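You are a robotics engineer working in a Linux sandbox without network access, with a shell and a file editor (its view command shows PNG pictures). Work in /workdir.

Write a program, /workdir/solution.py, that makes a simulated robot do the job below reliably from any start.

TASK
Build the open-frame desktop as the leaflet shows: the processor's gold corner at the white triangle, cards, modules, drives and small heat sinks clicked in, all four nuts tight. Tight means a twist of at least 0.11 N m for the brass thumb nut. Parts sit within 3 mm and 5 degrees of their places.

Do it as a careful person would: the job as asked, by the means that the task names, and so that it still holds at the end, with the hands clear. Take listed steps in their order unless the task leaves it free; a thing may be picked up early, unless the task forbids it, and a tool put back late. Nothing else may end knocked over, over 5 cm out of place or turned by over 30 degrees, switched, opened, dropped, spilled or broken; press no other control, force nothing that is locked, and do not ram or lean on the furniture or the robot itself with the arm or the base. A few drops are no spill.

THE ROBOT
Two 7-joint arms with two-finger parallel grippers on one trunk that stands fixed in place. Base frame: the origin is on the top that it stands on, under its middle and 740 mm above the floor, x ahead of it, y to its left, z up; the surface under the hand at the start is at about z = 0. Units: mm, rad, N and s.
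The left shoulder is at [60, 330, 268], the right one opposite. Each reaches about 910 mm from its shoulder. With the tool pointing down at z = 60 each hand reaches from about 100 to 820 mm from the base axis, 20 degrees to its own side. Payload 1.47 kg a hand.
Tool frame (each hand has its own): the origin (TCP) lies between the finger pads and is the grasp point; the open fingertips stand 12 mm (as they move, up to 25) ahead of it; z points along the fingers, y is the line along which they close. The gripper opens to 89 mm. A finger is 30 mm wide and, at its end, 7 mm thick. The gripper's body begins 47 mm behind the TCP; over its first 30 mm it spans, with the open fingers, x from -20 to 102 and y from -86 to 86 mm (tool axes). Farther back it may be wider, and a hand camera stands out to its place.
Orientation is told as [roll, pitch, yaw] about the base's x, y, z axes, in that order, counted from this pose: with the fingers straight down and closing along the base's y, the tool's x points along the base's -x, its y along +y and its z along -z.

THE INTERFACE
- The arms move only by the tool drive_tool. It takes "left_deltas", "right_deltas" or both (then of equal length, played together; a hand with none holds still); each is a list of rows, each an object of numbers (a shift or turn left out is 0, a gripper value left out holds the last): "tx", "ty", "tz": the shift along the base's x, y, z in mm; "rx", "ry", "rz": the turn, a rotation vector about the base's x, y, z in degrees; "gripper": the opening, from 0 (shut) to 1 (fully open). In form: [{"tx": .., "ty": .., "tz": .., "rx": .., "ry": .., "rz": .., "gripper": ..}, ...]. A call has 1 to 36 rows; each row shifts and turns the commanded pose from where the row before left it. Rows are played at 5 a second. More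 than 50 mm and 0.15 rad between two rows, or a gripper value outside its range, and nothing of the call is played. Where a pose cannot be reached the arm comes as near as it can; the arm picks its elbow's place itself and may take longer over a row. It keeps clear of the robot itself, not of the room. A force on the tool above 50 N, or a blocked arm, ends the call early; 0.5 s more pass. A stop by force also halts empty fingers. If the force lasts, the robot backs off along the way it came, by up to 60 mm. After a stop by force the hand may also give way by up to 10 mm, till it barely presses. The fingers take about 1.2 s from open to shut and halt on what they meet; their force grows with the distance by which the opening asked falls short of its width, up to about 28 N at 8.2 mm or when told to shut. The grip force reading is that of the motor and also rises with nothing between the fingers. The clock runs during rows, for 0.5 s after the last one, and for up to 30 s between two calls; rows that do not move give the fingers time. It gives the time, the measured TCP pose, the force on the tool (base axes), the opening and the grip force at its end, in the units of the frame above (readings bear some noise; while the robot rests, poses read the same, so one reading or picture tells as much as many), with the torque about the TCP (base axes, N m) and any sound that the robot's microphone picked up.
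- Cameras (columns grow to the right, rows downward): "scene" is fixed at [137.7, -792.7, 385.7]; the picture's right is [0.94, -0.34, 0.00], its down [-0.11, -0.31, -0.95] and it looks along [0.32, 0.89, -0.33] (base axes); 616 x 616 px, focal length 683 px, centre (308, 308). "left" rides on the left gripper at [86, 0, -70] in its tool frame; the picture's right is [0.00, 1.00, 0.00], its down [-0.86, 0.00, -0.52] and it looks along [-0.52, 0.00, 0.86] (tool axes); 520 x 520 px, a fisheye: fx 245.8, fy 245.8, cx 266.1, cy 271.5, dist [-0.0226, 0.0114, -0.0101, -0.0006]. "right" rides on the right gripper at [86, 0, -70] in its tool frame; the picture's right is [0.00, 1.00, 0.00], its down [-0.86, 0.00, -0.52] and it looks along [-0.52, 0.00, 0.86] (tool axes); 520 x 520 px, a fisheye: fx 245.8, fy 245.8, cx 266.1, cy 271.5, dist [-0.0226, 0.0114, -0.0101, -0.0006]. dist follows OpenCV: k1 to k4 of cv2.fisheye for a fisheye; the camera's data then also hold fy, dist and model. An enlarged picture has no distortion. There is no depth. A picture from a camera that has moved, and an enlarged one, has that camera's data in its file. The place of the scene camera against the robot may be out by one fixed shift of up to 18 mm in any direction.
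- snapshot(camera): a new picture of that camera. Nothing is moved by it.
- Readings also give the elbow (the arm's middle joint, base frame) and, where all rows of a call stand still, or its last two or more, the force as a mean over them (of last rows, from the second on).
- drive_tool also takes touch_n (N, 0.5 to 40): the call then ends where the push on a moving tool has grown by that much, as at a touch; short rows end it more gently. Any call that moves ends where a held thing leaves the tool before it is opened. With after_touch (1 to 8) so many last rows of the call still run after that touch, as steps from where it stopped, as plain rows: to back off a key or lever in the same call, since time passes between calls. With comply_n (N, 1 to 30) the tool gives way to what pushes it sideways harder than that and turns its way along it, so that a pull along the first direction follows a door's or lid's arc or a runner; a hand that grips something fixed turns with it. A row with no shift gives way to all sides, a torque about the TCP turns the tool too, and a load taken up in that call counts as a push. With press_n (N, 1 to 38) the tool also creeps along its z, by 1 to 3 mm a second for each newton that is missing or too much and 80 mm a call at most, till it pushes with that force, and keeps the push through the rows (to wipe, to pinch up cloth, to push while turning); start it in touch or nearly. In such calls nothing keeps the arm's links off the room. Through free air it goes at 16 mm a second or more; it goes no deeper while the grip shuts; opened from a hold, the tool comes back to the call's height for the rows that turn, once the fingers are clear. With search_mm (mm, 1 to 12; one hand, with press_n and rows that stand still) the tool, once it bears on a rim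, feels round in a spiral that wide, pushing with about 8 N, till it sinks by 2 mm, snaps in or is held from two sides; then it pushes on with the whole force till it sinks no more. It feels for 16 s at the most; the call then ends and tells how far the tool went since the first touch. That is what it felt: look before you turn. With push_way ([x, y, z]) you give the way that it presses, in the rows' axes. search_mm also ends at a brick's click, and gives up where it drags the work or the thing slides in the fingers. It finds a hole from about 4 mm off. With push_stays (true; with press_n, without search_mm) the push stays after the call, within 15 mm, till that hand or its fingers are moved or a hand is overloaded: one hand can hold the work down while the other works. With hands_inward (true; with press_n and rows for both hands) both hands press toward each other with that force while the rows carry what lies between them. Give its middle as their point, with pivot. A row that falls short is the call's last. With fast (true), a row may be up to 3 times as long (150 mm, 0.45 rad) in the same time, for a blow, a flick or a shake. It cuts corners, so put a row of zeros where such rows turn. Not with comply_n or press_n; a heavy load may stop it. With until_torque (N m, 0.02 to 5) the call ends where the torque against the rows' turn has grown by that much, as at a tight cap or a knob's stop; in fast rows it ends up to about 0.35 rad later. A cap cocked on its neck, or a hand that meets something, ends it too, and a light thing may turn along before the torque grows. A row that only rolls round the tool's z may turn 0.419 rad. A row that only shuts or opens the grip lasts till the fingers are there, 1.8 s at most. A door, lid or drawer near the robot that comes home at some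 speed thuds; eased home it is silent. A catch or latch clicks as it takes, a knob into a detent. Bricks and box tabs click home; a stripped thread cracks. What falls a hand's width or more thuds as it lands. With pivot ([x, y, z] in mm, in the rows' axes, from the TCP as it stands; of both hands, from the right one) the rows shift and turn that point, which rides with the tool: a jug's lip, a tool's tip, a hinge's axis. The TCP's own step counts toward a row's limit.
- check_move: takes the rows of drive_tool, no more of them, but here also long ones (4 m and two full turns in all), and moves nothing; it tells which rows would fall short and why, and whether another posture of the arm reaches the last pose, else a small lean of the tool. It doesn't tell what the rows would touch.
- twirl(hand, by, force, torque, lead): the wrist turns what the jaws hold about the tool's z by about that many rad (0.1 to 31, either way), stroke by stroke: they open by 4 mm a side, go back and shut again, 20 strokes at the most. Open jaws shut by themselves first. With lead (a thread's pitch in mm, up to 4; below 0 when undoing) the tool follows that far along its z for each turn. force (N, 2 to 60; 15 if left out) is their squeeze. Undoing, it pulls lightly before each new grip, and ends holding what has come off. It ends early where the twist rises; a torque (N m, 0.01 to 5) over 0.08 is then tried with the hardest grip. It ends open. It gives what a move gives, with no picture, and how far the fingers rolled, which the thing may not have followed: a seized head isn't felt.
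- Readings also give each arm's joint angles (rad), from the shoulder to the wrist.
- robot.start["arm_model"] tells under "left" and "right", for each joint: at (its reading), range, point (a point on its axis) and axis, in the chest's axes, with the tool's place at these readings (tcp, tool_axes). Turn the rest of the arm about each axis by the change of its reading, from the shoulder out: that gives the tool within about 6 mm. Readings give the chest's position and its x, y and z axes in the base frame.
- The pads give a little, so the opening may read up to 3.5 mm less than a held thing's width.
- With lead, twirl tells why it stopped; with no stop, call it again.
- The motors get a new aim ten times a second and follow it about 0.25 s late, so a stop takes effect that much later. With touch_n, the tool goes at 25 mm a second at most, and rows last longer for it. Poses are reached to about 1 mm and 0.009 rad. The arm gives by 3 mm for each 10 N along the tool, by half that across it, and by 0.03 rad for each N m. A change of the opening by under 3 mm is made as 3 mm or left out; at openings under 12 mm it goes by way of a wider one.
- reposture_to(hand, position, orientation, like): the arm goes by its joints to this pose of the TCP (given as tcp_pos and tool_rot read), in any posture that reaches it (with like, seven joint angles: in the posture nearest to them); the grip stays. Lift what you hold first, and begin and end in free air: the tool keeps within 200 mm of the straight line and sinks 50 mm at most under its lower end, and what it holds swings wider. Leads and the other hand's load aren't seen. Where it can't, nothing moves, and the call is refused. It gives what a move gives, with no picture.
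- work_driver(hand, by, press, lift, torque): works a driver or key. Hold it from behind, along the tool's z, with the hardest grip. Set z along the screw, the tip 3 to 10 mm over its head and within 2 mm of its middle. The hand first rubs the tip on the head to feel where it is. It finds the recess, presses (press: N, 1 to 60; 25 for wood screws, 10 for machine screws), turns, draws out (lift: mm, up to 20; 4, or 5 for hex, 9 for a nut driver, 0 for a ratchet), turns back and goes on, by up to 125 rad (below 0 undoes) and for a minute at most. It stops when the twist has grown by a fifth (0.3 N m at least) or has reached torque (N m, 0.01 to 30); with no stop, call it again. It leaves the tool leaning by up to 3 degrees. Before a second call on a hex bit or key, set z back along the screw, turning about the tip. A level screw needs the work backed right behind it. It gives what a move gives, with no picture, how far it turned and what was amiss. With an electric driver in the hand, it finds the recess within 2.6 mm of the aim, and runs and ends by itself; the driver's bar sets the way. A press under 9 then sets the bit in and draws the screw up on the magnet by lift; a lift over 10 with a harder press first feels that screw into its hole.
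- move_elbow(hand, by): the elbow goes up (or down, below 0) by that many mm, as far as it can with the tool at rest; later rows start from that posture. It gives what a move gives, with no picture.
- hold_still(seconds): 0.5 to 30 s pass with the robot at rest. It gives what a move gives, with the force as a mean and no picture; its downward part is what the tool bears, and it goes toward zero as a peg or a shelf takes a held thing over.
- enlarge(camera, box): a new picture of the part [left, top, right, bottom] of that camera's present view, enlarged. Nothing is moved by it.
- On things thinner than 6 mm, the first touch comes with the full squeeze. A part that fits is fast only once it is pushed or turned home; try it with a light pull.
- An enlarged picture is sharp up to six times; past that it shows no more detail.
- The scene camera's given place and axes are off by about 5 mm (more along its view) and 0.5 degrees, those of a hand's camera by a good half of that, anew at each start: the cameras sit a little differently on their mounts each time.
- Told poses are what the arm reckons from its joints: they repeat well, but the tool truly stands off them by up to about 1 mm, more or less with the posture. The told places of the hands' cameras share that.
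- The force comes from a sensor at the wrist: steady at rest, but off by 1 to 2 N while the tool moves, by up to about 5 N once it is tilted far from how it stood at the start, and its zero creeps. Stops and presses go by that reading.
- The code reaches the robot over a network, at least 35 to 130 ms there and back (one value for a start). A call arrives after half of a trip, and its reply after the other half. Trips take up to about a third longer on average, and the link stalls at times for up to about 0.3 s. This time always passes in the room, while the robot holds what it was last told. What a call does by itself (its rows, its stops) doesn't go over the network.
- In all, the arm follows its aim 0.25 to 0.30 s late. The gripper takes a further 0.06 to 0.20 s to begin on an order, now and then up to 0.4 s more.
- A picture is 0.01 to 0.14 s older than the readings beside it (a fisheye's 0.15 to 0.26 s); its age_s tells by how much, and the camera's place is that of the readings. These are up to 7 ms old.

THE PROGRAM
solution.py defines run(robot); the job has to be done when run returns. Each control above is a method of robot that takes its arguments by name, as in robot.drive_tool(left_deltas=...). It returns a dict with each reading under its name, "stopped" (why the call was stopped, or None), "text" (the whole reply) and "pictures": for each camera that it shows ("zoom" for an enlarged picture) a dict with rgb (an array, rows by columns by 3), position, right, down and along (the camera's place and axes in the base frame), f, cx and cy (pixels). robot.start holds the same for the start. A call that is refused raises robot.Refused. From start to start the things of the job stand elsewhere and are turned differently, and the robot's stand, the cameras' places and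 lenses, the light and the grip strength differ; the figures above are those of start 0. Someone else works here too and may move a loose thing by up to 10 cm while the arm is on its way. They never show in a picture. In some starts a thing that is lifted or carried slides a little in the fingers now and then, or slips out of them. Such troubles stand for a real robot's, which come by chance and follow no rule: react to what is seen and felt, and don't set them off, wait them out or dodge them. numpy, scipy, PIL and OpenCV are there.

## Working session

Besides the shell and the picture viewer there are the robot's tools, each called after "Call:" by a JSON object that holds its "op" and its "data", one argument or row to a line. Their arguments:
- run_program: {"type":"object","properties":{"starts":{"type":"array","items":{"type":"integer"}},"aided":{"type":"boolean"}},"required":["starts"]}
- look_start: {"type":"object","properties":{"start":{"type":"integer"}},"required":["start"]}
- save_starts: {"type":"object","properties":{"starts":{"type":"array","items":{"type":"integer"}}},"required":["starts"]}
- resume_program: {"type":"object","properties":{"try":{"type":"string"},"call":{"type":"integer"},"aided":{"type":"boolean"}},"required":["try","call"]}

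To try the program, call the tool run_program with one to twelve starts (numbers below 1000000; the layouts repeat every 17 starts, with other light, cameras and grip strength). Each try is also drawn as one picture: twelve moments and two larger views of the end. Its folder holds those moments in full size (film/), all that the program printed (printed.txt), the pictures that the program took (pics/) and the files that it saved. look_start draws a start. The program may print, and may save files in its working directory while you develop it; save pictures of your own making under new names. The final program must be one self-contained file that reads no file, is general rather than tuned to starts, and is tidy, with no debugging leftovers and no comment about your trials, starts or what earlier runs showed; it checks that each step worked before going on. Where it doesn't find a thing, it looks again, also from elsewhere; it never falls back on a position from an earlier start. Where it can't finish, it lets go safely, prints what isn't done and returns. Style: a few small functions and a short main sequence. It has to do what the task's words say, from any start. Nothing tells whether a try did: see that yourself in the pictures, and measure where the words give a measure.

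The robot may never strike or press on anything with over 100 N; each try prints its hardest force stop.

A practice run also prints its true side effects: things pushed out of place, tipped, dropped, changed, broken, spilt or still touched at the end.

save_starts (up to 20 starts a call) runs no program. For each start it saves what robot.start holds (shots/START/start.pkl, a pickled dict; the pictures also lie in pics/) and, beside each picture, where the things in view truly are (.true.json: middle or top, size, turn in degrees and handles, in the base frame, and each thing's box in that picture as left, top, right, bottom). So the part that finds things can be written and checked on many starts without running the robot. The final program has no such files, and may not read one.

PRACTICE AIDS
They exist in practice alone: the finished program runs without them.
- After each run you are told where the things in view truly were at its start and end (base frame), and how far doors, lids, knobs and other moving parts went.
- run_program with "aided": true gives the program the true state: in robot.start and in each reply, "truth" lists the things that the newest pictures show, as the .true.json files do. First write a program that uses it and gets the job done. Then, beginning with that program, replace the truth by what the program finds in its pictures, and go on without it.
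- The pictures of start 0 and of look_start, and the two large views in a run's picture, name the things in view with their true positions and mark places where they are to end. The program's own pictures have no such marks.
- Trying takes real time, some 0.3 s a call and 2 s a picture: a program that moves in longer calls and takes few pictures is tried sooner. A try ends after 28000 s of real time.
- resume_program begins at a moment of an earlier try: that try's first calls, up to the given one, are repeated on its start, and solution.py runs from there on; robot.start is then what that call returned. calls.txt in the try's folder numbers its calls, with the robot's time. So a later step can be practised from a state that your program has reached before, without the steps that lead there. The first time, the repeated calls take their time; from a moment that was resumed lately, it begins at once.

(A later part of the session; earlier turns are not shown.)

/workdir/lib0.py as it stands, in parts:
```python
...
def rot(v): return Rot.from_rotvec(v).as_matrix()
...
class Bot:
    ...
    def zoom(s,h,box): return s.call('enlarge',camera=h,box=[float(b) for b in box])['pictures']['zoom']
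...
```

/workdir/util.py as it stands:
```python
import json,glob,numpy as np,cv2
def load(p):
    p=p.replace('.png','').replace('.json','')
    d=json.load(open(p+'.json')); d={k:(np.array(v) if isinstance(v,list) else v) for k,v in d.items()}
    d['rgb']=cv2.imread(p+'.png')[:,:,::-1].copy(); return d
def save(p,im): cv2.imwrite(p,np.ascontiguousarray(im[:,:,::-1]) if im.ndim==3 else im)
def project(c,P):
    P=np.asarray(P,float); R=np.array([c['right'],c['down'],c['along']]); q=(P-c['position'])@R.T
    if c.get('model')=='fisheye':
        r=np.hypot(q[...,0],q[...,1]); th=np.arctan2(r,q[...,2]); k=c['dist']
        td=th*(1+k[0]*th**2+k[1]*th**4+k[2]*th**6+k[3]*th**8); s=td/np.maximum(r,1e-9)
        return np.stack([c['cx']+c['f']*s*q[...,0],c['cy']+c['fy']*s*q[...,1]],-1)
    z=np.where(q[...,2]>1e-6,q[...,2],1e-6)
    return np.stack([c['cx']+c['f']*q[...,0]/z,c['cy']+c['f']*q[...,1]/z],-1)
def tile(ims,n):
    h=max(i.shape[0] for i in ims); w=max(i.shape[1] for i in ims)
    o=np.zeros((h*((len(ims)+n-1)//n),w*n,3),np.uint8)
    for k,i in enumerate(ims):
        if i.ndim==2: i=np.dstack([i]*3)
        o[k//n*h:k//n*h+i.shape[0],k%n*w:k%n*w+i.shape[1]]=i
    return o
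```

View /workdir/v/a.png

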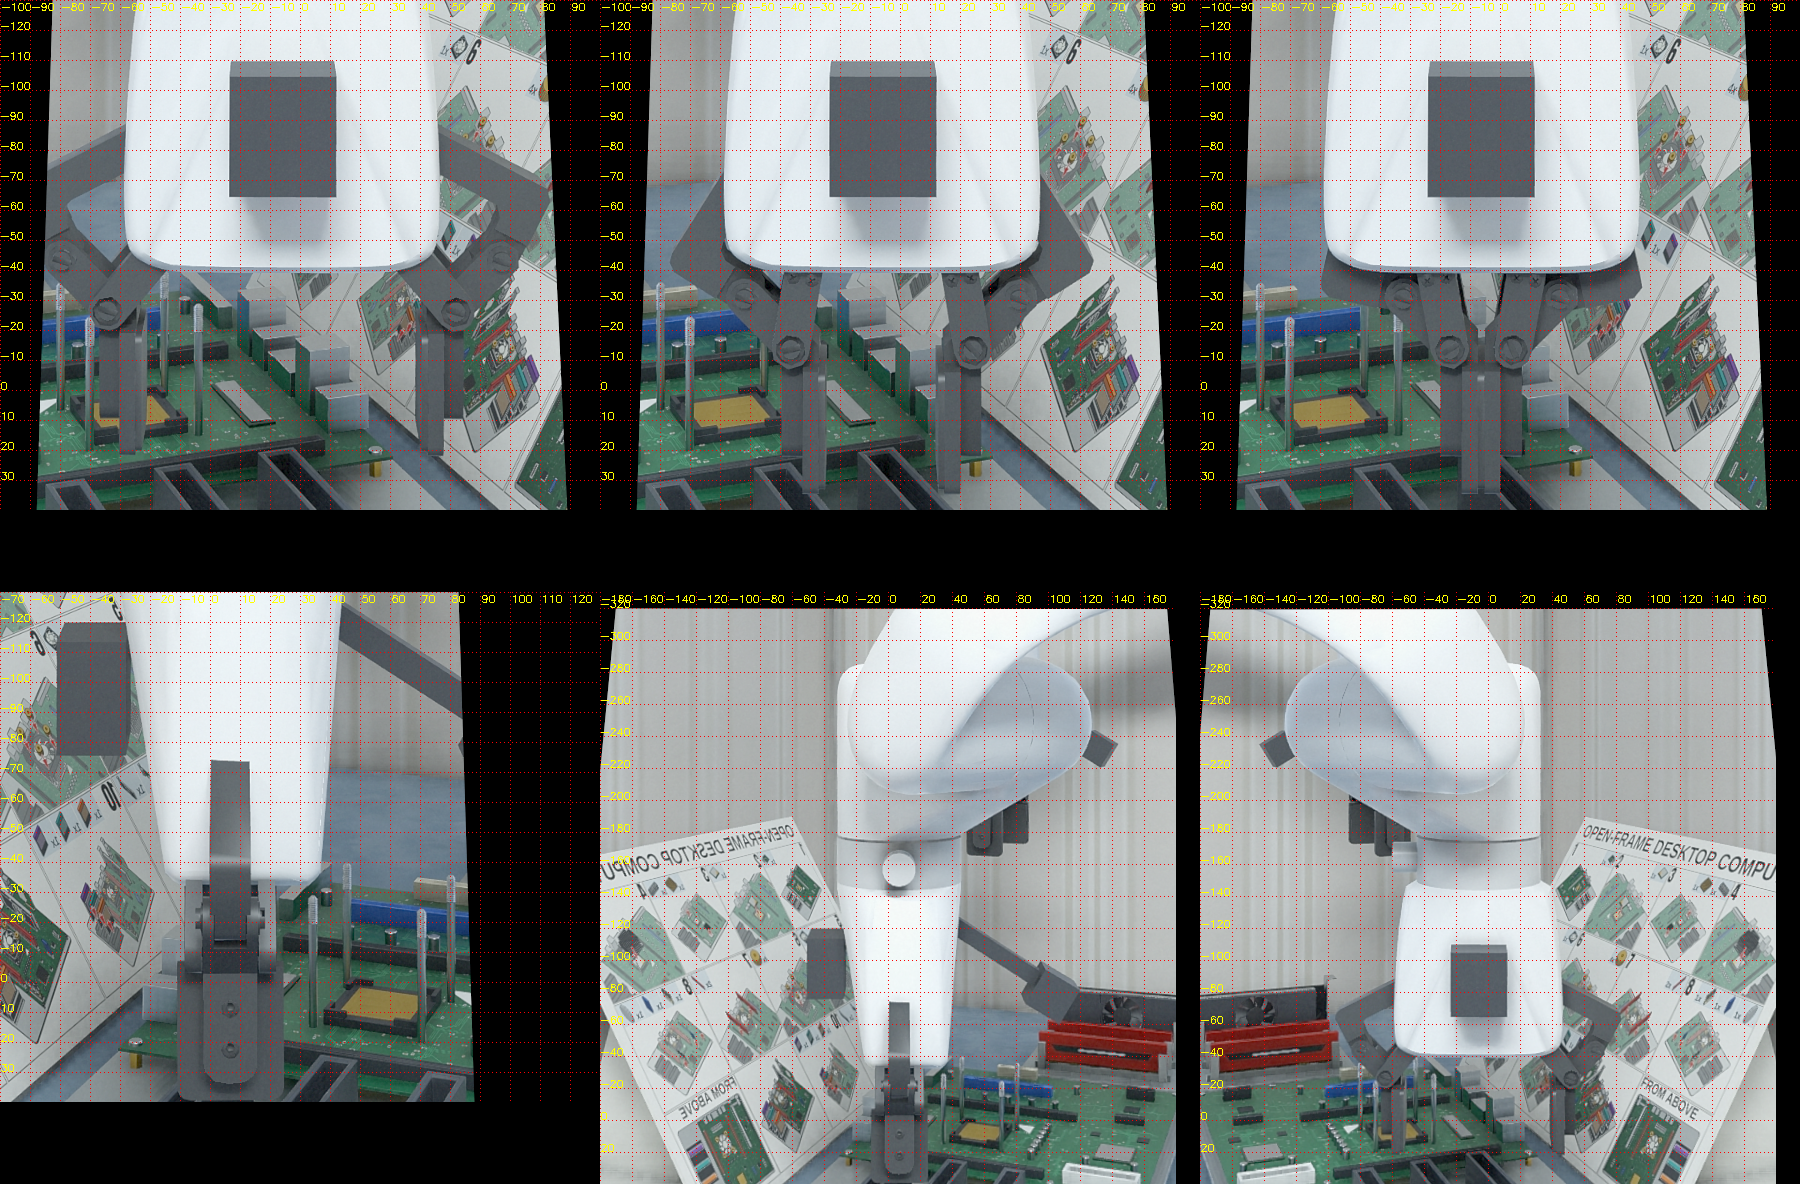

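```bash
cd /workdir; cat > ba.py <<'E'
from util import *
from lib0 import *
from scipy.optimize import least_squares
import sys
np.set_printoptions(precision=3,suppress=True,linewidth=200)
def corrected(c,m,d=np.zeros(6)):
    R=np.array([c['right'],c['down'],c['along']]).T; U,_,Vt=np.linalg.svd(R); R=U@Vt
    p=c['position']+R@m[:3]+d[:3]; R=rot(d[3:])@R@rot(m[3:]); o=dict(c); o.update(position=p,right=R[:,0],down=R[:,1],along=R[:,2]); return o
def back(c,uv,z):
    d=c['along']+((uv[:,0]-c['cx'])/c['f'])[:,None]*c['right']+((uv[:,1]-c['cy'])/c['f'])[:,None]*c['down']
    return c['position']+d*((z-c['position'][2])/d[:,2])[:,None]
def blobs(c):
    im=c['rgb'].astype(np.float32); g=im[...,0]; s=c['f']/np.linalg.norm(c['position'][2]/c['along'][2])
    r=cv2.GaussianBlur(g,(0,0),.8*s)-cv2.GaussianBlur(g,(0,0),2.5*s)
    bg=cv2.medianBlur(c['rgb'],int(7*s)|1).astype(float)
    m=(r==cv2.dilate(r,np.ones((int(4*s)|1,)*2)))&(r>12)&(r<60)&(bg[...,1]>1.8*bg[...,0])&(cv2.GaussianBlur(g,(0,0),2.5*s)<bg[...,0]+22)
    out=[]
    for v,u in zip(*np.nonzero(m)):
        if 8<u<511 and 8<v<511:
            w=int(1.9*s)+1
            if w>min(u,v,519-u,519-v): continue
            p=np.clip(g[v-w:v+w+1,u-w:u+w+1]-bg[v,u,0]-10,0,None); Y,X=np.mgrid[-w:w+1,-w:w+1]
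            out.append((u+(p*X).sum()/p.sum(),v+(p*Y).sum()/p.sum()))
    return np.array(out).reshape(-1,2)
if __name__=='__main__':
  cs=[load(f) for f in sorted(glob.glob('runs/005_start0/pics/*zoom.png'))]
  for off in (0.5,0.0):
    C=[dict(c,cx=c['cx']-off,cy=c['cy']-off) for c in cs]
    B=[blobs(c) for c in C]; print([len(b) for b in B])
    from scipy.spatial import cKDTree as KD
    use=[i for i in range(len(C)) if len(B[i])>10]
    m=np.zeros(6); z=15.; D=np.zeros((len(C),6))
    for it,tol in enumerate([5,4,3,2,1.5,1,.7,.5,.4]):
        W=[back(corrected(C[i],m,D[i]),B[i],z) if i in use else None for i in range(len(C))]; pairs=[]
        for i in use:
            for j in use:
                if j<=i: continue
                d=W[i][:,None,:2]-W[j][None,:,:2]; a,b=np.nonzero(np.linalg.norm(d,axis=-1)<max(tol*1.5,.1)); 
                if len(a)<6: continue
                dd=d[a,b]; cnt=(np.linalg.norm(dd[:,None]-dd[None],axis=-1)<min(.8,tol)).sum(1); k=cnt.argmax()
                ok=np.linalg.norm(dd-dd[k],axis=-1)<min(.8,tol)
                if ok.sum()>=6: pairs.append((i,j,a[ok],b[ok]))
        def res(x):
            m=x[:6]*[1,1,1,.01,.01,.01]; D=x[7:].reshape(-1,6)*[1,1,1,.01,.01,.01]
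            W={i:back(corrected(C[i],m,D[i]),B[i],x[6]) for i in use}
            return np.concatenate([(W[i][a]-W[j][b])[:,:2].ravel()/.1 for i,j,a,b in pairs]+[(x[7:].reshape(-1,6)/[.2,.2,.2,.05,.05,.05]).ravel(),x[:6]/[3,3,3,.5,.5,.5]])
        x=np.r_[m/[1,1,1,.01,.01,.01],z,(D/[1,1,1,.01,.01,.01]).ravel()]
        r=least_squares(res,x,loss='soft_l1',max_nfev=6); x=r.x
        m=x[:6]*[1,1,1,.01,.01,.01]; z=x[6]; D=x[7:].reshape(-1,6)*[1,1,1,.01,.01,.01]
    print(off,len(pairs),x[:7],np.median(abs(r.fun)),r.cost); print(x[7:].reshape(-1,6).std(0))
    pickle.dump(([corrected(c,m,d) for c,d in zip(C,D)],z,m),open(f'ba{off}.pkl','wb'))
E
time python3 ba.py
```

```text
[36, 33, 28, 48, 35, 43, 0, 47, 33, 37, 0, 229, 58, 215, 70, 235, 54, 196, 67, 232, 59, 192, 61]
0.5 157 [ 0.991  0.985  4.603 -0.192  0.341  0.137 21.445] 0.2701122400759459 2857.108591489402
[0.324 0.435 0.313 0.055 0.068 0.112]
[36, 33, 28, 48, 35, 43, 0, 47, 33, 37, 0, 229, 58, 215, 70, 235, 54, 196, 67, 232, 59, 192, 61]
0.0 157 [ 1.079  1.078  4.608 -0.235  0.399  0.162 21.477] 0.2690232820312133 2854.3205294490544
[0.312 0.416 0.314 0.05  0.083 0.113]/workdir/ba.py:23: RuntimeWarning: invalid value encountered in scalar divide
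  out.append((u+(p*X).sum()/p.sum(),v+(p*Y).sum()/p.sum()))

real	0m31.922s
user	0m45.310s
sys	0m0.813s
```

```bash
cd /workdir; cat >> util.py <<'E'
def grid(im,x0,x1,y0,y1,s,step,flip=True):
    im=im.copy()
    for x in range(int(np.ceil(x0/step))*step,int(x1),step):
        u=int(round((x-x0)*s)); im[::5,u]=(255,0,0); cv2.putText(im,str(x),(u+1,10),0,.38,(255,255,0))
    for y in range(int(np.floor(y0/step)+1)*step,int(y1)+1,step):
        v=int(round((y1-y)*s)); im[v,::5]=(255,0,0); cv2.putText(im,str(y),(0,v-1),0,.38,(255,255,0))
    return im
def plane(c,T,axes,at,x0,x1,y0,y1,s):
    V,U=np.meshgrid(np.arange(y1,y0,-1/s),np.arange(x0,x1,1/s),indexing='ij'); P=np.full(U.shape+(3,),float(at)); P[...,axes[0]]=U; P[...,axes[1]]=V
    P=P@T[:3,:3].T+T[:3,3]; uv=project(c,P).astype(np.float32)
    return cv2.remap(c['rgb'],uv[...,0],uv[...,1],cv2.INTER_CUBIC),uv,P
def gam(im,g=.6): return (255*(im/255)**g).astype(np.uint8)
E
cat > t.py <<'E'
from ba import *
C,z,m=pickle.load(open('ba0.5.pkl','rb'))
T=np.eye(4); T[:3,:3]=rot([0,0,np.radians(-89.2)]); T[:3,3]=[381,117,0]
rng=(-185,185,-140,140,5)
out=None
for c in C[:11]+[C[11],C[15],C[13]]:
    im,uv,P=plane(c,T,(0,1),z,*rng)
    d=np.hypot(*(P[...,:2]-c['position'][:2]).transpose(2,0,1))+(0 if c['f']>800 else 300); d[(uv<0).any(-1)|(uv>519).any(-1)]=1e9
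    if out is None: out=im; best=d
    out[d<best]=im[d<best]; best=np.minimum(d,best)
save('v/a.png',grid(gam(out,.75),*rng,10))
E
python3 t.py
```

```text
(no output)
```

View /workdir/v/a.png

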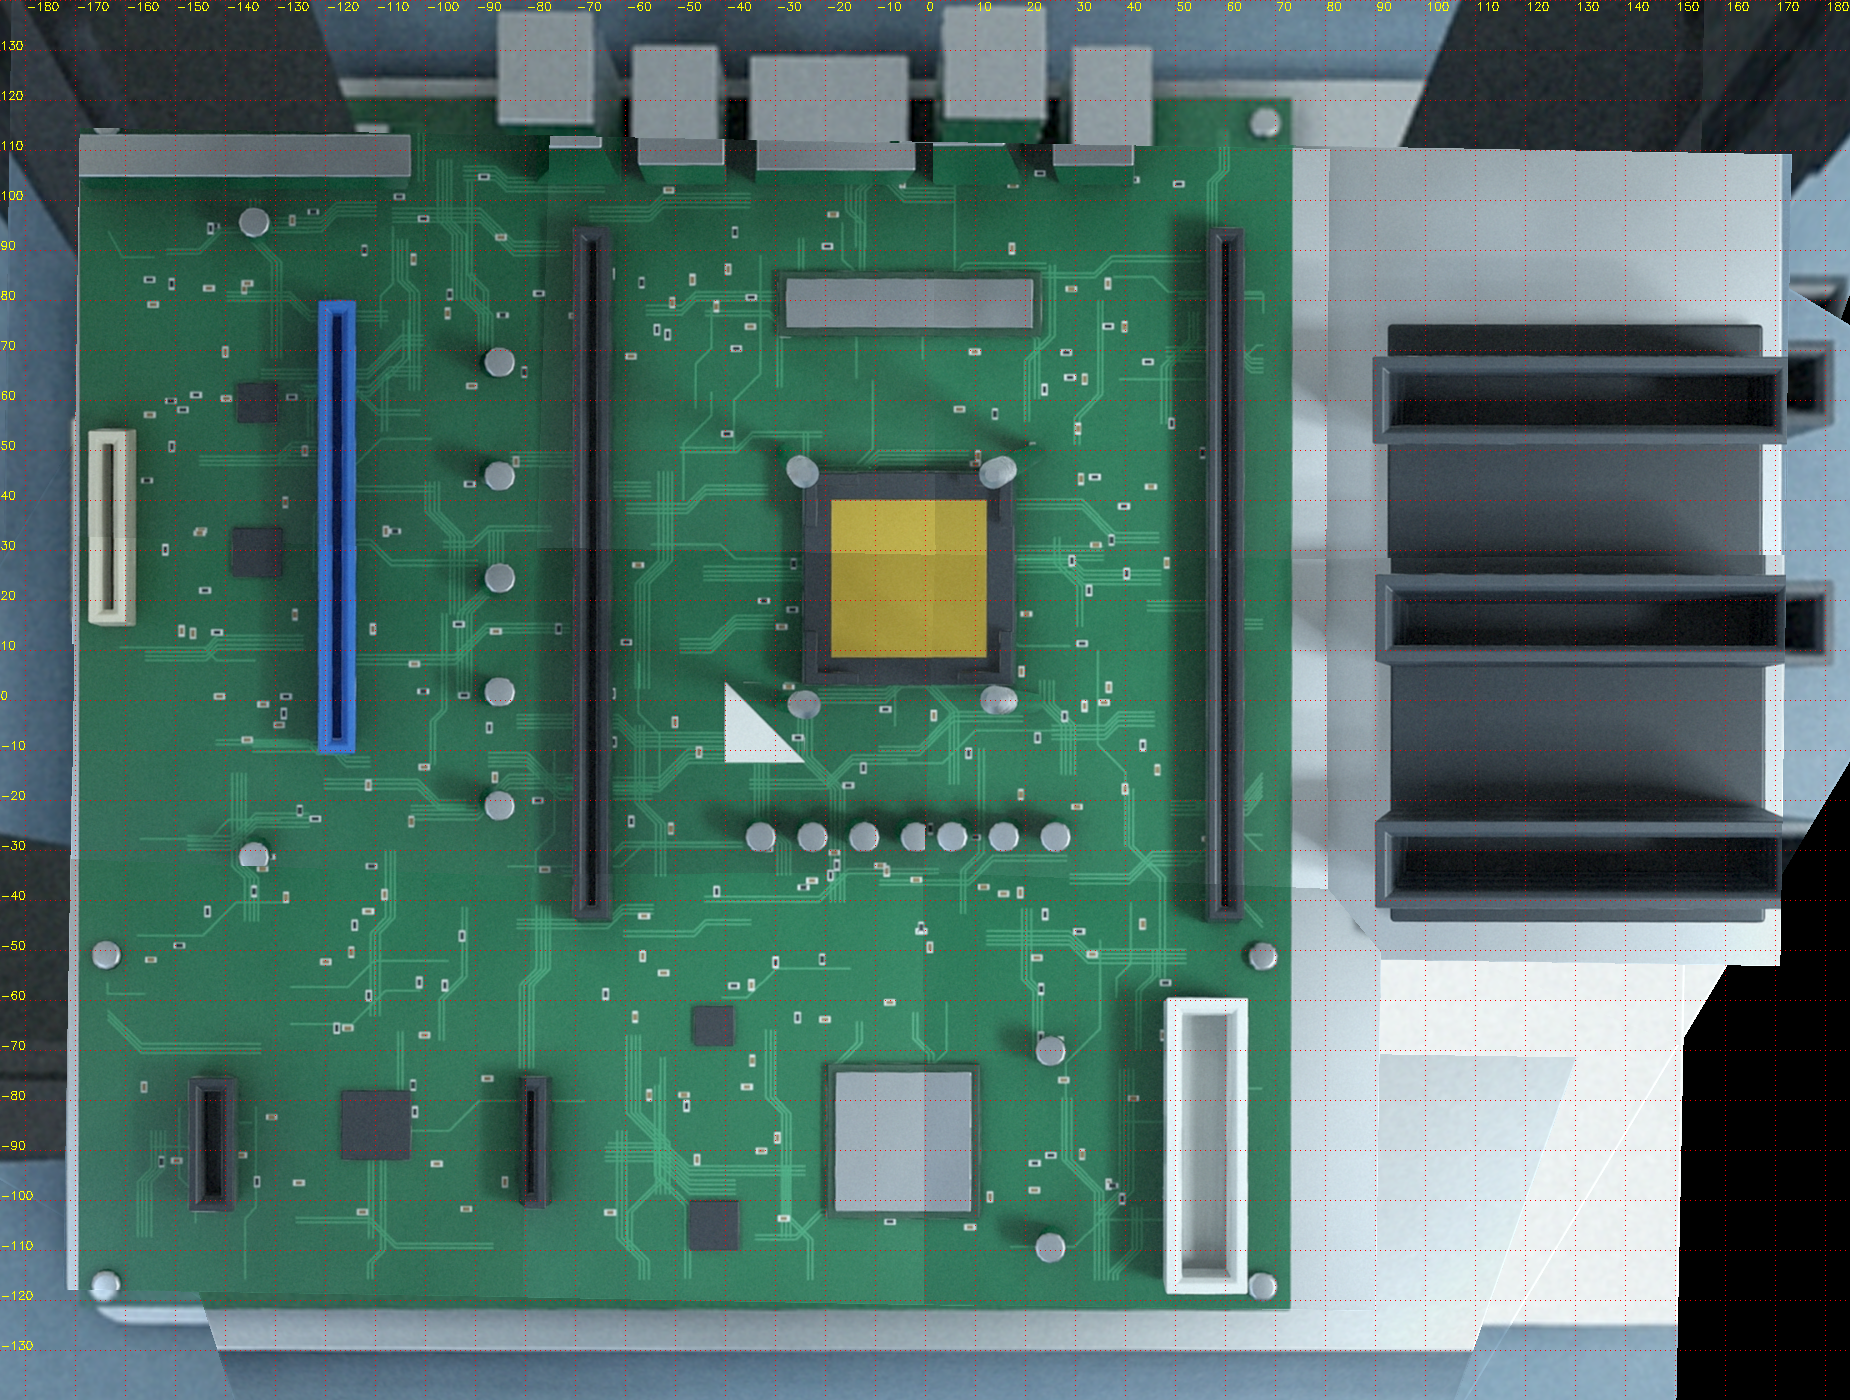

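```bash
mkdir -p /workdir/src; cd /workdir; cat > src/a_geometry.py <<'E'
"""Builds the open-frame desktop with two arms, their hand cameras and a box model of every part.

Units are mm, rad and N. Poses are 4 x 4 matrices, often stacked; "a_in_b" is the pose of a in the axes of b.
"""
import itertools
from dataclasses import dataclass, field

import cv2
import numpy as np
from scipy.optimize import least_squares
from scipy.spatial.transform import Rotation

RNG = np.random.default_rng(0)
X, Y, Z = np.eye(3)
DEG = np.pi / 180


class Trouble(Exception):
    """A step that did not work."""


# ---------------------------------------------------------------- geometry

def unit(v):
    return v / np.maximum(np.linalg.norm(v, axis=-1, keepdims=True), 1e-9)


def pose(shift=(0, 0, 0), turn=(0, 0, 0)):
    """Pose from a shift and a rotation vector."""
    shift, turn = np.broadcast_arrays(np.asarray(shift, float), np.asarray(turn, float))
    out = np.zeros(shift.shape[:-1] + (4, 4))
    out[..., :3, :3] = Rotation.from_rotvec(turn.reshape(-1, 3).copy()).as_matrix().reshape(shift.shape + (3,))
    out[..., :3, 3], out[..., 3, 3] = shift, 1
    return out


def pose_of_axes(origin, x, y, z):
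    return np.vstack([np.column_stack([x, y, z, origin]), [0, 0, 0, 1]]).astype(float)


def inv(poses):
    return np.linalg.inv(poses)


def turn_of(poses):
    return Rotation.from_matrix(poses[..., :3, :3].reshape(-1, 3, 3)).as_rotvec().reshape(poses.shape[:-2] + (3,))


def turned(poses, vectors):
    return vectors @ np.swapaxes(poses[..., :3, :3], -1, -2)


def placed(poses, points):
    return turned(poses, points) + (poses[..., None, :3, 3] if np.ndim(points) > 1 else poses[..., :3, 3])


def nudged(poses, steps):
    """Poses shifted along and turned about the outer axes, each about its own origin."""
    out = pose(turn=steps[..., 3:]) @ poses
    out[..., :3, 3] = poses[..., :3, 3] + steps[..., :3]
    return out


def step_between(start, goal):
    """The step by which nudged takes start to goal."""
    return np.concatenate([goal[..., :3, 3] - start[..., :3, 3], turn_of(goal @ inv(start))], -1)


def raised(poses, height):
    return pose(height * Z) @ poses


def backed(tools, distance):
    return tools @ pose(-distance * Z)


@dataclass
class Boxes:
    """Rounded boxes: the poses of their middles (..., n, 4, 4), half sizes (n, 3) and rounding radii (n)."""
    poses: np.ndarray
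    half: np.ndarray
    radius: np.ndarray

    @staticmethod
    def of(rows):
        """From rows of x0, x1, y0, y1, z0, z1 and, if wanted, a radius that is added all round."""
        rows = np.array([tuple(row) + (0,) * (7 - len(row)) for row in rows], float).reshape(-1, 7)
        low, high = rows[:, 0:6:2], rows[:, 1:6:2]
        return Boxes(pose((low + high) / 2), np.abs(high - low) / 2, rows[:, 6])

    def at(self, poses):
        return Boxes(poses[..., None, :, :] @ self.poses, self.half, self.radius)

    def __add__(self, other):
        stack = np.broadcast_shapes(self.poses.shape[:-3], other.poses.shape[:-3])
        poses = [np.broadcast_to(b.poses, stack + b.poses.shape[-3:]) for b in (self, other)]
        return Boxes(np.concatenate(poses, -3), np.vstack([self.half, other.half]), np.r_[self.radius, other.radius])

    def extent(self):
        return np.einsum("...nij,nj->...ni", np.abs(self.poses[..., :3, :3]), self.half) + self.radius[:, None]

    def clearance(self, other, limit=30.0):
        """The least gap to the other boxes, up to limit, for each set in the stack; below 0 they overlap."""
        stack = np.broadcast_shapes(self.poses.shape[:-3], other.poses.shape[:-3])
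        a, b, a_extent, b_extent = (np.broadcast_to(v, stack + v.shape[-n:]).reshape((-1,) + v.shape[-n:]) for v, n in
                                    ((self.poses, 3), (other.poses, 3), (self.extent(), 2), (other.extent(), 2)))
        near = True
        for k in range(3):
            near = near & (np.abs(a[:, :, None, k, 3] - b[:, None, :, k, 3])
                           < a_extent[:, :, None, k] + b_extent[:, None, :, k] + limit)
        s, i, j = np.nonzero(near)
        gaps = np.full(len(a), float(limit))
        np.minimum.at(gaps, s, box_gap(a[s, i], self.half[i], b[s, j], other.half[j]) - self.radius[i] - other.radius[j])
        return gaps.reshape(stack)


def box_gap(a, a_half, b, b_half):
    """The widest gap between paired boxes along their separating axes."""
    b_axes = np.swapaxes(b[:, :3, :3], 1, 2) @ a[:, :3, :3]
    offset = np.einsum("ni,nij->nj", b[:, :3, 3] - a[:, :3, 3], a[:, :3, :3])
    a_axes = np.broadcast_to(np.eye(3), b_axes.shape)
    near_b = offset
    for _ in range(2):
        near_a = np.clip(near_b, -a_half, a_half)
        along_b = np.clip(np.einsum("nij,nj->ni", b_axes, near_a - offset), -b_half, b_half)
        near_b = offset + np.einsum("ni,nij->nj", along_b, b_axes)
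    crossed = np.cross(a_axes[:, :, None], b_axes[:, None]).reshape(-1, 9, 3)
    axes = unit(np.concatenate([a_axes, b_axes, crossed, (near_b - near_a)[:, None]], 1) + 1e-7)
    reach = np.abs(axes) @ a_half[..., None] + np.abs(axes @ np.swapaxes(b_axes, 1, 2)) @ b_half[..., None]
    return (np.abs(axes @ offset[..., None]) - reach)[..., 0].max(1, initial=-np.inf)
E
cat > src/d_arm.py <<'E'
# ---------------------------------------------------------------- the arms

OPEN = 89.0
TOOL_DOWN = pose(turn=np.pi * Y)
# The links of an arm that stands straight up, from its foot: the joint that carries each, and its box.
LINKS = [(0, (0, 0, 0, 0, 0, 270, 64)), (1, (0, 0, 0, 60, 268, 268, 58)), (2, (0, 0, 65, 65, 268, 370, 50)),
         (2, (0, 0, 0, 10, 400, 520, 54)), (3, (0, 52, -5, 10, 550, 561, 56)), (4, (0, 52, -60, -60, 561, 620, 50)),
         (4, (-25, -15, -40, 0, 660, 720, 50)), (5, (-25, -25, 0, 10, 720, 800, 46)),
         (5, (-25, -25, -15, 5, 890, 904, 46)), (6, (-101, -25, 60, 75, 904, 910, 46)),
         (6, (-101, -101, 0, 0, 905, 985, 42))]
PALM = [(-5, 5, -33, 33, -100, -67, 20), (-7, 7, -22, 22, -125, -110, 30), (-58, -28, -18, 18, -131, -84),
        (0, 0, -20, 20, -165, -160, 38), (74, 102, -13, 13, -100, -62), (35, 80, -4, 4, -130, -90)]
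TRUNK = [(0, 0, 0, 0, 0, 110, 45), (-110, 20, -10, 10, 120, 135, 20), (-90, -90, 0, 0, 100, 700, 30)]


def fingertip(gap):
    """How far the fingertips stand ahead of the TCP."""
    return np.sqrt(55 ** 2 - (gap / 2 - 9) ** 2) - 30


def finger_rows(gap):
    y, tip = gap / 2, fingertip(gap)
    rows = [(-15, 15, y, y + 7, tip - 40, tip), (-9, 9, y + 7, y + 14, tip - 45, tip - 11),
            (-15, 15, min(y + 3, 14), y + 18, -60, tip - 54), (-15, 15, y + 3, y + 18, tip - 54, tip - 40),
            (-10, 10, y + 14, y + 33, tip - 72, tip - 50), (-8, 8, y + 25, y + 52 - gap / 9, -95, tip - 62)]
    return [(x0, x1, side * y0, side * y1, z0, z1) for x0, x1, y0, y1, z0, z1 in rows for side in (1, -1)]


def hand_boxes(gap):
    return Boxes.of(finger_rows(gap) + PALM)


def downward(position, yaw):
    return pose(position, np.multiply.outer(yaw, Z)) @ TOOL_DOWN


class Kinematics:
    """One arm's joints and links, for stacks of joint angles."""

    def __init__(self, start, side):
        model = start["arm_model"][side]
        chest = pose_of_axes(start["chest position"], *start["chest axes"])
        self.limits = np.array(model["range"]).T
        self.points, self.axes = placed(chest, np.array(model["point"])), turned(chest, unit(np.array(model["axis"])))
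        self.zero, self.tcp = np.array(model["at"]), chest @ pose_of_axes(model["tcp"], *model["tool_axes"])
        self.foot = self.points[0] * [1, 1, 0]
        self.carriers = [joint for joint, _ in LINKS]
        self.links = Boxes.of(row for _, row in LINKS).at(pose(self.foot))
        self.links.poses = inv(self.frames(np.zeros(7))[self.carriers]) @ self.links.poses

    def frames(self, joints):
        """How the foot and each of the seven links have moved."""
        moves = pose(turn=(joints - self.zero)[..., None] * self.axes)
        moves[..., :3, 3] = self.points - np.einsum("...nij,nj->...ni", moves[..., :3, :3], self.points)
        frames = [np.broadcast_to(np.eye(4), moves.shape[:-3] + (4, 4))]
        for joint in range(7):
            frames.append(frames[-1] @ moves[..., joint, :, :])
        return np.stack(frames, -3)

    def tool(self, joints):
        return self.frames(joints)[..., 7, :, :] @ self.tcp

    def link_boxes(self, joints):
        return Boxes(self.frames(joints)[..., self.carriers, :, :] @ self.links.poses, self.links.half, self.links.radius)
E
cat > build.py <<'E'
import glob,sys
parts=[open(f).read().strip('\n') for f in sorted(glob.glob('/workdir/src/[a-y]_*.py'))]
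core='\n\n\n'.join(parts)+'\n'
open('/workdir/core.py','w').write(core)
if len(sys.argv)>1:
    open('/workdir/solution.py','w').write(core+''.join('\n\n'+open(f).read() for f in sys.argv[1:] if f!='final'))
E
cat >> util.py <<'E'
def draw_boxes(im,c,B,col=(255,0,0),k=1):
    import itertools
    S=np.array(list(itertools.product((-1,1),repeat=3))); g=np.random.default_rng(0).normal(size=(150,3)); g/=np.linalg.norm(g,axis=1)[:,None]
    for T,h,r in zip(B.poses,B.half,B.radius):
        P=((S*h)@T[:3,:3].T+T[:3,3])[:,None]+g*r
        if ((P-c['position'])@c['along']).min()<30: continue
        uv=project(c,P.reshape(-1,3))*k
        cv2.polylines(im,[cv2.convexHull(uv.astype(np.int32))],True,col,1)
E
python3 build.py; cat > t.py <<'E'
from core import *
from util import *
import pickle
out=[]
for s in (8,7,11,12,9,4):
    S=pickle.load(open(f'shots/{s}/start.pkl','rb')); c=S['pictures']['scene']; im=c['rgb'].copy()
    for h in ('left','right'):
        K=Kinematics(S,h); q=np.array(S[h+'_joint angles'])
        draw_boxes(im,c,K.link_boxes(q)); draw_boxes(im,c,hand_boxes(89).at(K.tool(q)),(0,255,0))
    draw_boxes(im,c,Boxes.of(TRUNK),(255,255,0)); out.append(im)
save('v/a.png',tile(out,3))
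E
python3 t.py
```

```text
(no output)
```

View /workdir/v/a.png

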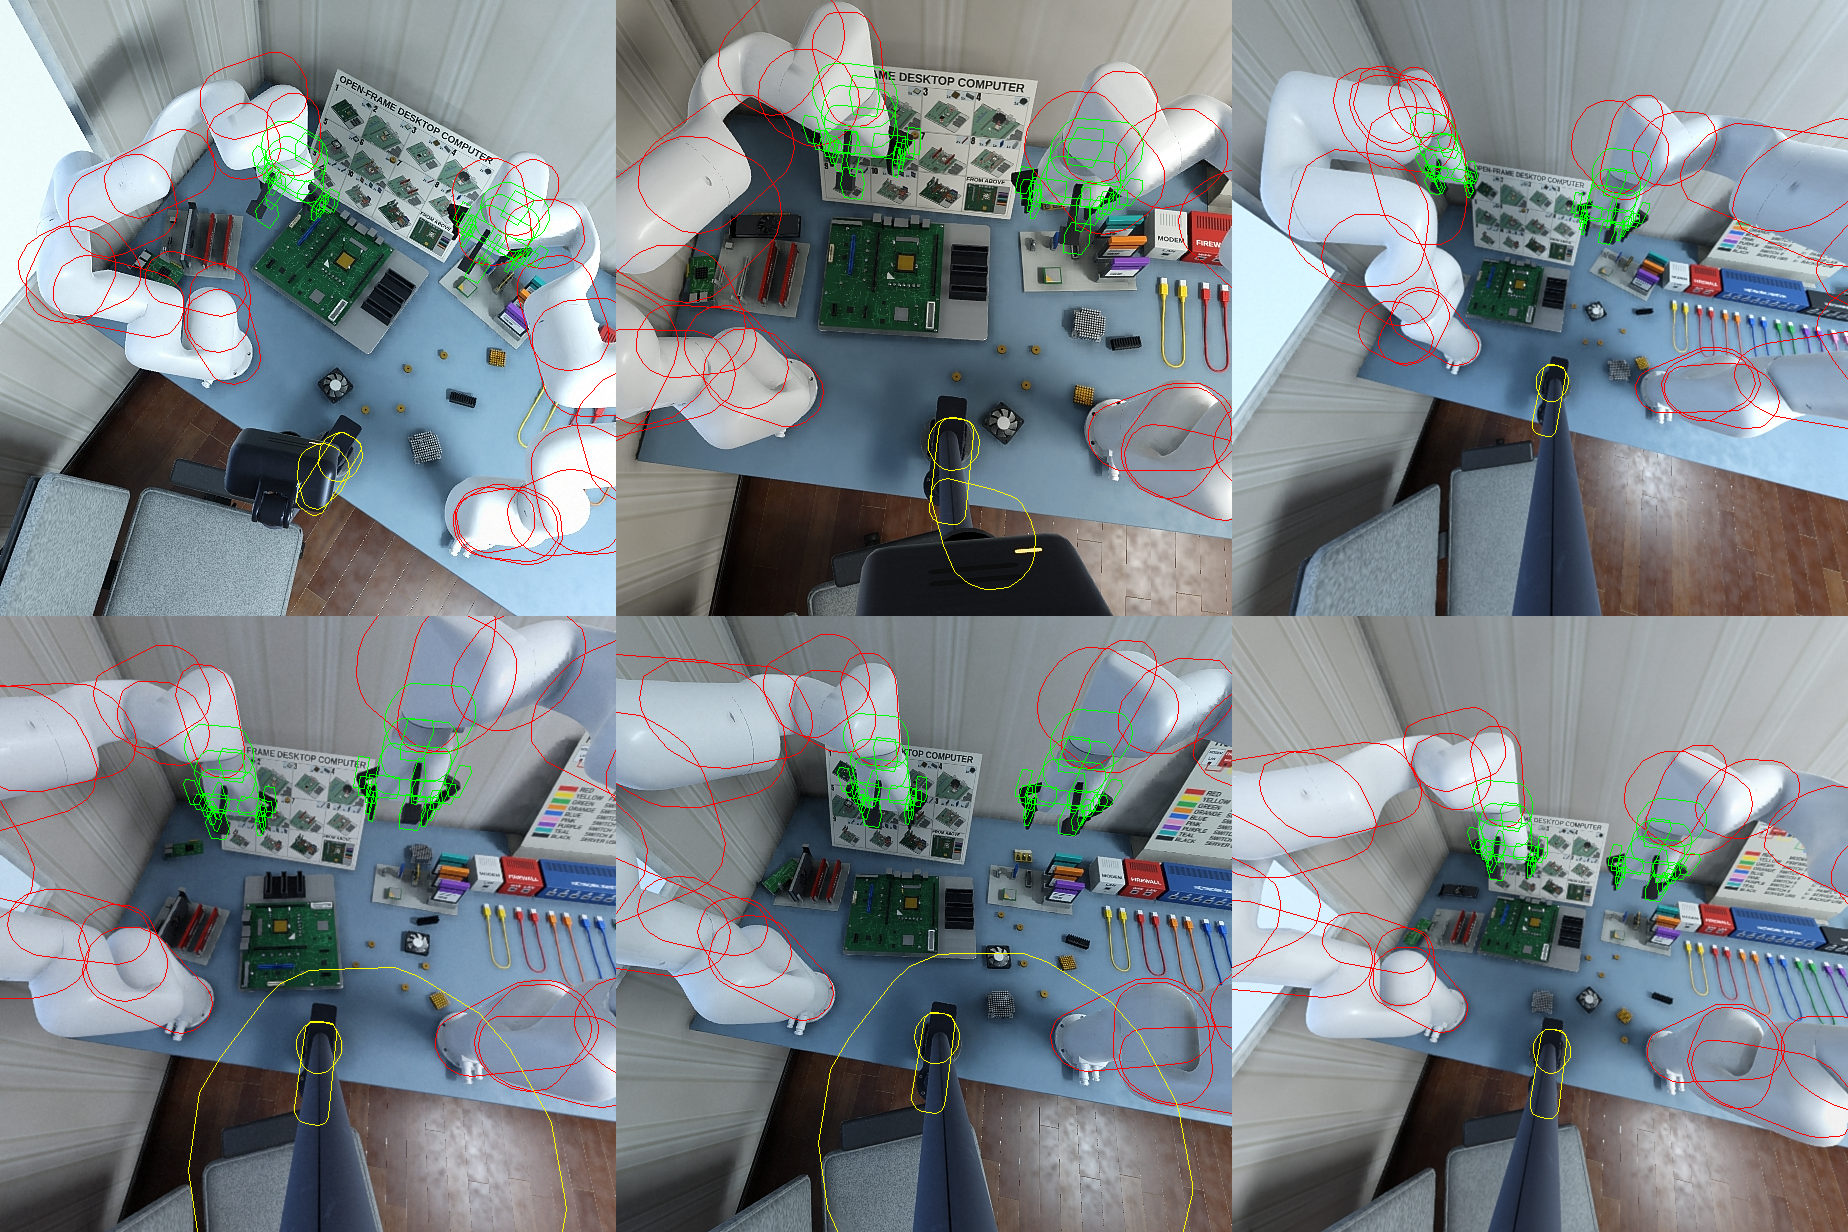

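```bash
cd /workdir; cat > exp.py <<'E'
import pickle
def run(robot):
    K={h:Kinematics(robot.start,h) for h in ('left','right')}; log=[]
    def to(h,T,q):
        e=Rotation.from_matrix(T[:3,:3]@TOOL_DOWN[:3,:3].T).as_euler('xyz')
        return robot.reposture_to(hand=h,position=list(T[:3,3]),orientation=list(e),like=list(map(float,q)))
    c=np.array([400,200,520.]); d=unit(np.array([60,-330,560.])-c); 
    Rc=pose_of_axes(c,unit(np.cross(d,Z)),np.cross(d,unit(np.cross(d,Z))),d)
    a=31.1*DEG; M=pose_of_axes([86,0,-70],Y,[-np.cos(a),0,-np.sin(a)],[-np.sin(a),0,np.cos(a)])
    best=None
    for roll in (np.pi/2,-np.pi/2,0,np.pi):
        T=Rc@pose(turn=roll*Z)@pose(turn=-25*DEG*X)@inv(M)
        try: r=to('left',T,[0,0,0,1.5,1.5,1.5,0]); break
        except robot.Refused as e: print(e)
    print(r['left_joint angles']); robot.drive_tool(left_deltas=[{'gripper':0}])
    b=np.arctan2(530,340)
    for j1 in (b,b-np.pi/2):
        q=np.array([j1,0,0,.15,0,.15,0]); r=to('right',K['right'].tool(q),q); robot.hold_still(seconds=.5)
        print(r['right_joint angles'])
        s=robot.snapshot(camera='left')['pictures']['left']
        import sys; sys.path.insert(0,'/workdir'); from util import project
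        zs=[]
        for z in (200,550,900):
            u=project(s,np.array([60,-330,z])); zs.append(robot.enlarge(camera='left',box=[float(v) for v in np.r_[u-80,u+80].clip(0,520)])['pictures']['zoom'])
        log.append((zs,r['right_joint angles']))
    pickle.dump(log,open('log.pkl','wb'))
E
python3 build.py exp.py
```

```text
(no output)
```

Call:
{"op": "run_program", "data": {
  "starts": [1]
}}

```text
start 1: the program ran to its end; ended at 16 s after 14 calls; force stops 0; side effects: none; picture: runs/008_start1/film.png
truly, at the start (base frame, mm): computer frame middle [380.0, 247.0, 40.0], turned -90.0 degrees; processor middle [441.0, -79.0, 20.0], turned -87.0 degrees; processor cooler middle [247.0, -5.0, 13.0], turned 91.0 degrees; cooler fan middle [91.0, -208.0, 8.0], turned 38.0 degrees; network card middle [381.0, 667.0, 8.0], turned 173.0 degrees; graphics card middle [478.0, 550.0, 8.0], turned 98.0 degrees; memory stick middle [345.0, 509.0, 26.0], turned -90.0 degrees; memory stick middle [345.0, 465.0, 26.0], turned -90.0 degrees; teal disk drive middle [534.0, -206.0, 61.0], turned -87.0 degrees; orange disk drive middle [489.0, -209.0, 61.0], turned -87.0 degrees; purple disk drive middle [444.0, -211.0, 61.0], turned -87.0 degrees; power module middle [515.0, -130.0, 29.0], turned -87.0 degrees; flash module middle [517.0, -85.0, 30.0], turned -87.0 degrees; coin cell middle [513.0, -40.0, 18.0], turned -87.0 degrees; chipset heat sink middle [285.0, -138.0, 7.0], turned -155.0 degrees; regulator heat sink middle [234.0, -248.0, 8.0], turned 177.0 degrees
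truly, at the end (base frame, mm): computer frame middle [380.0, 247.0, 40.0], turned -90.0 degrees; processor middle [441.0, -79.0, 20.0], turned -87.0 degrees; processor cooler middle [247.0, -5.0, 13.0], turned 91.0 degrees; cooler fan middle [91.0, -208.0, 8.0], turned 38.0 degrees; network card middle [381.0, 667.0, 8.0], turned 173.0 degrees; graphics card middle [478.0, 550.0, 8.0], turned 98.0 degrees; memory stick middle [345.0, 509.0, 26.0], turned -90.0 degrees; memory stick middle [345.0, 465.0, 26.0], turned -90.0 degrees; teal disk drive middle [534.0, -206.0, 61.0], turned -87.0 degrees; orange disk drive middle [489.0, -209.0, 61.0], turned -87.0 degrees; purple disk drive middle [444.0, -211.0, 61.0], turned -87.0 degrees; power module middle [515.0, -130.0, 29.0], turned -87.0 degrees; flash module middle [517.0, -85.0, 30.0], turned -87.0 degrees; chipset heat sink middle [285.0, -138.0, 7.0], turned -155.0 degrees; regulator heat sink middle [234.0, -248.0, 8.0], turned 177.0 degrees; brass thumb nut middle [98.0, 125.0, 6.0], turned 29.0 degrees
[0.293, 0.213, -0.342, 1.63, 1.497, 2.295, 2.845]
[1.058, -0.002, -0.059, 0.155, -0.003, 0.148, 0.005]
[0.267, -0.005, -0.794, 0.157, -0.073, 0.147, 0.028]
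```

```bash
cd /workdir; cat > t.py <<'E'
from core import *
from util import *
import pickle
L=pickle.load(open('runs/008_start1/log.pkl','rb')); S=pickle.load(open('shots/1/start.pkl','rb')); K=Kinematics(S,'right')
out=[]
for k,(zs,q) in enumerate(L):
    b=np.arctan2(530,340); T=pose([60,-330,0],[0,0,b]); rng=(-200,200,0,1150,1.2); o=None
    for z in zs:
        im,uv,P=plane(z,T,(1,2),0,*rng); ok=(uv>0).all(-1)&(uv<519).all(-1)
        if o is None: o=im
        o[ok]=im[ok]
    o=gam(o,1.3); B=K.link_boxes(np.array(q))+hand_boxes(89).at(K.tool(np.array(q))); c=zs[0]['position']
    S8=np.array(list(itertools.product((-1,1),repeat=3))); g=unit(RNG.normal(size=(200,3))); o2=o.copy()
    for P,h,r in zip(B.poses,B.half,B.radius):
        p=placed(inv(T),(placed(P,S8*h)[:,None]+g*r).reshape(-1,3)); cc=placed(inv(T),c); p=cc+(p-cc)*(cc[0]/(cc[0]-p[:,:1]))
        cv2.polylines(o2,[cv2.convexHull(np.c_[(p[:,1]+200)*1.2,(1150-p[:,2])*1.2].astype(np.int32))],True,(255,0,0))
    out+=[grid(o,*rng,50),o2]
save('v/a.png',tile(out,4))
E
sed -i 's/v=int(round((y1-y)\*s)); im\[v,::5\]/v=min(int(round((y1-y)*s)),len(im)-1); im[v,::5]/' util.py
python3 t.py
```

```text
(no output)
```

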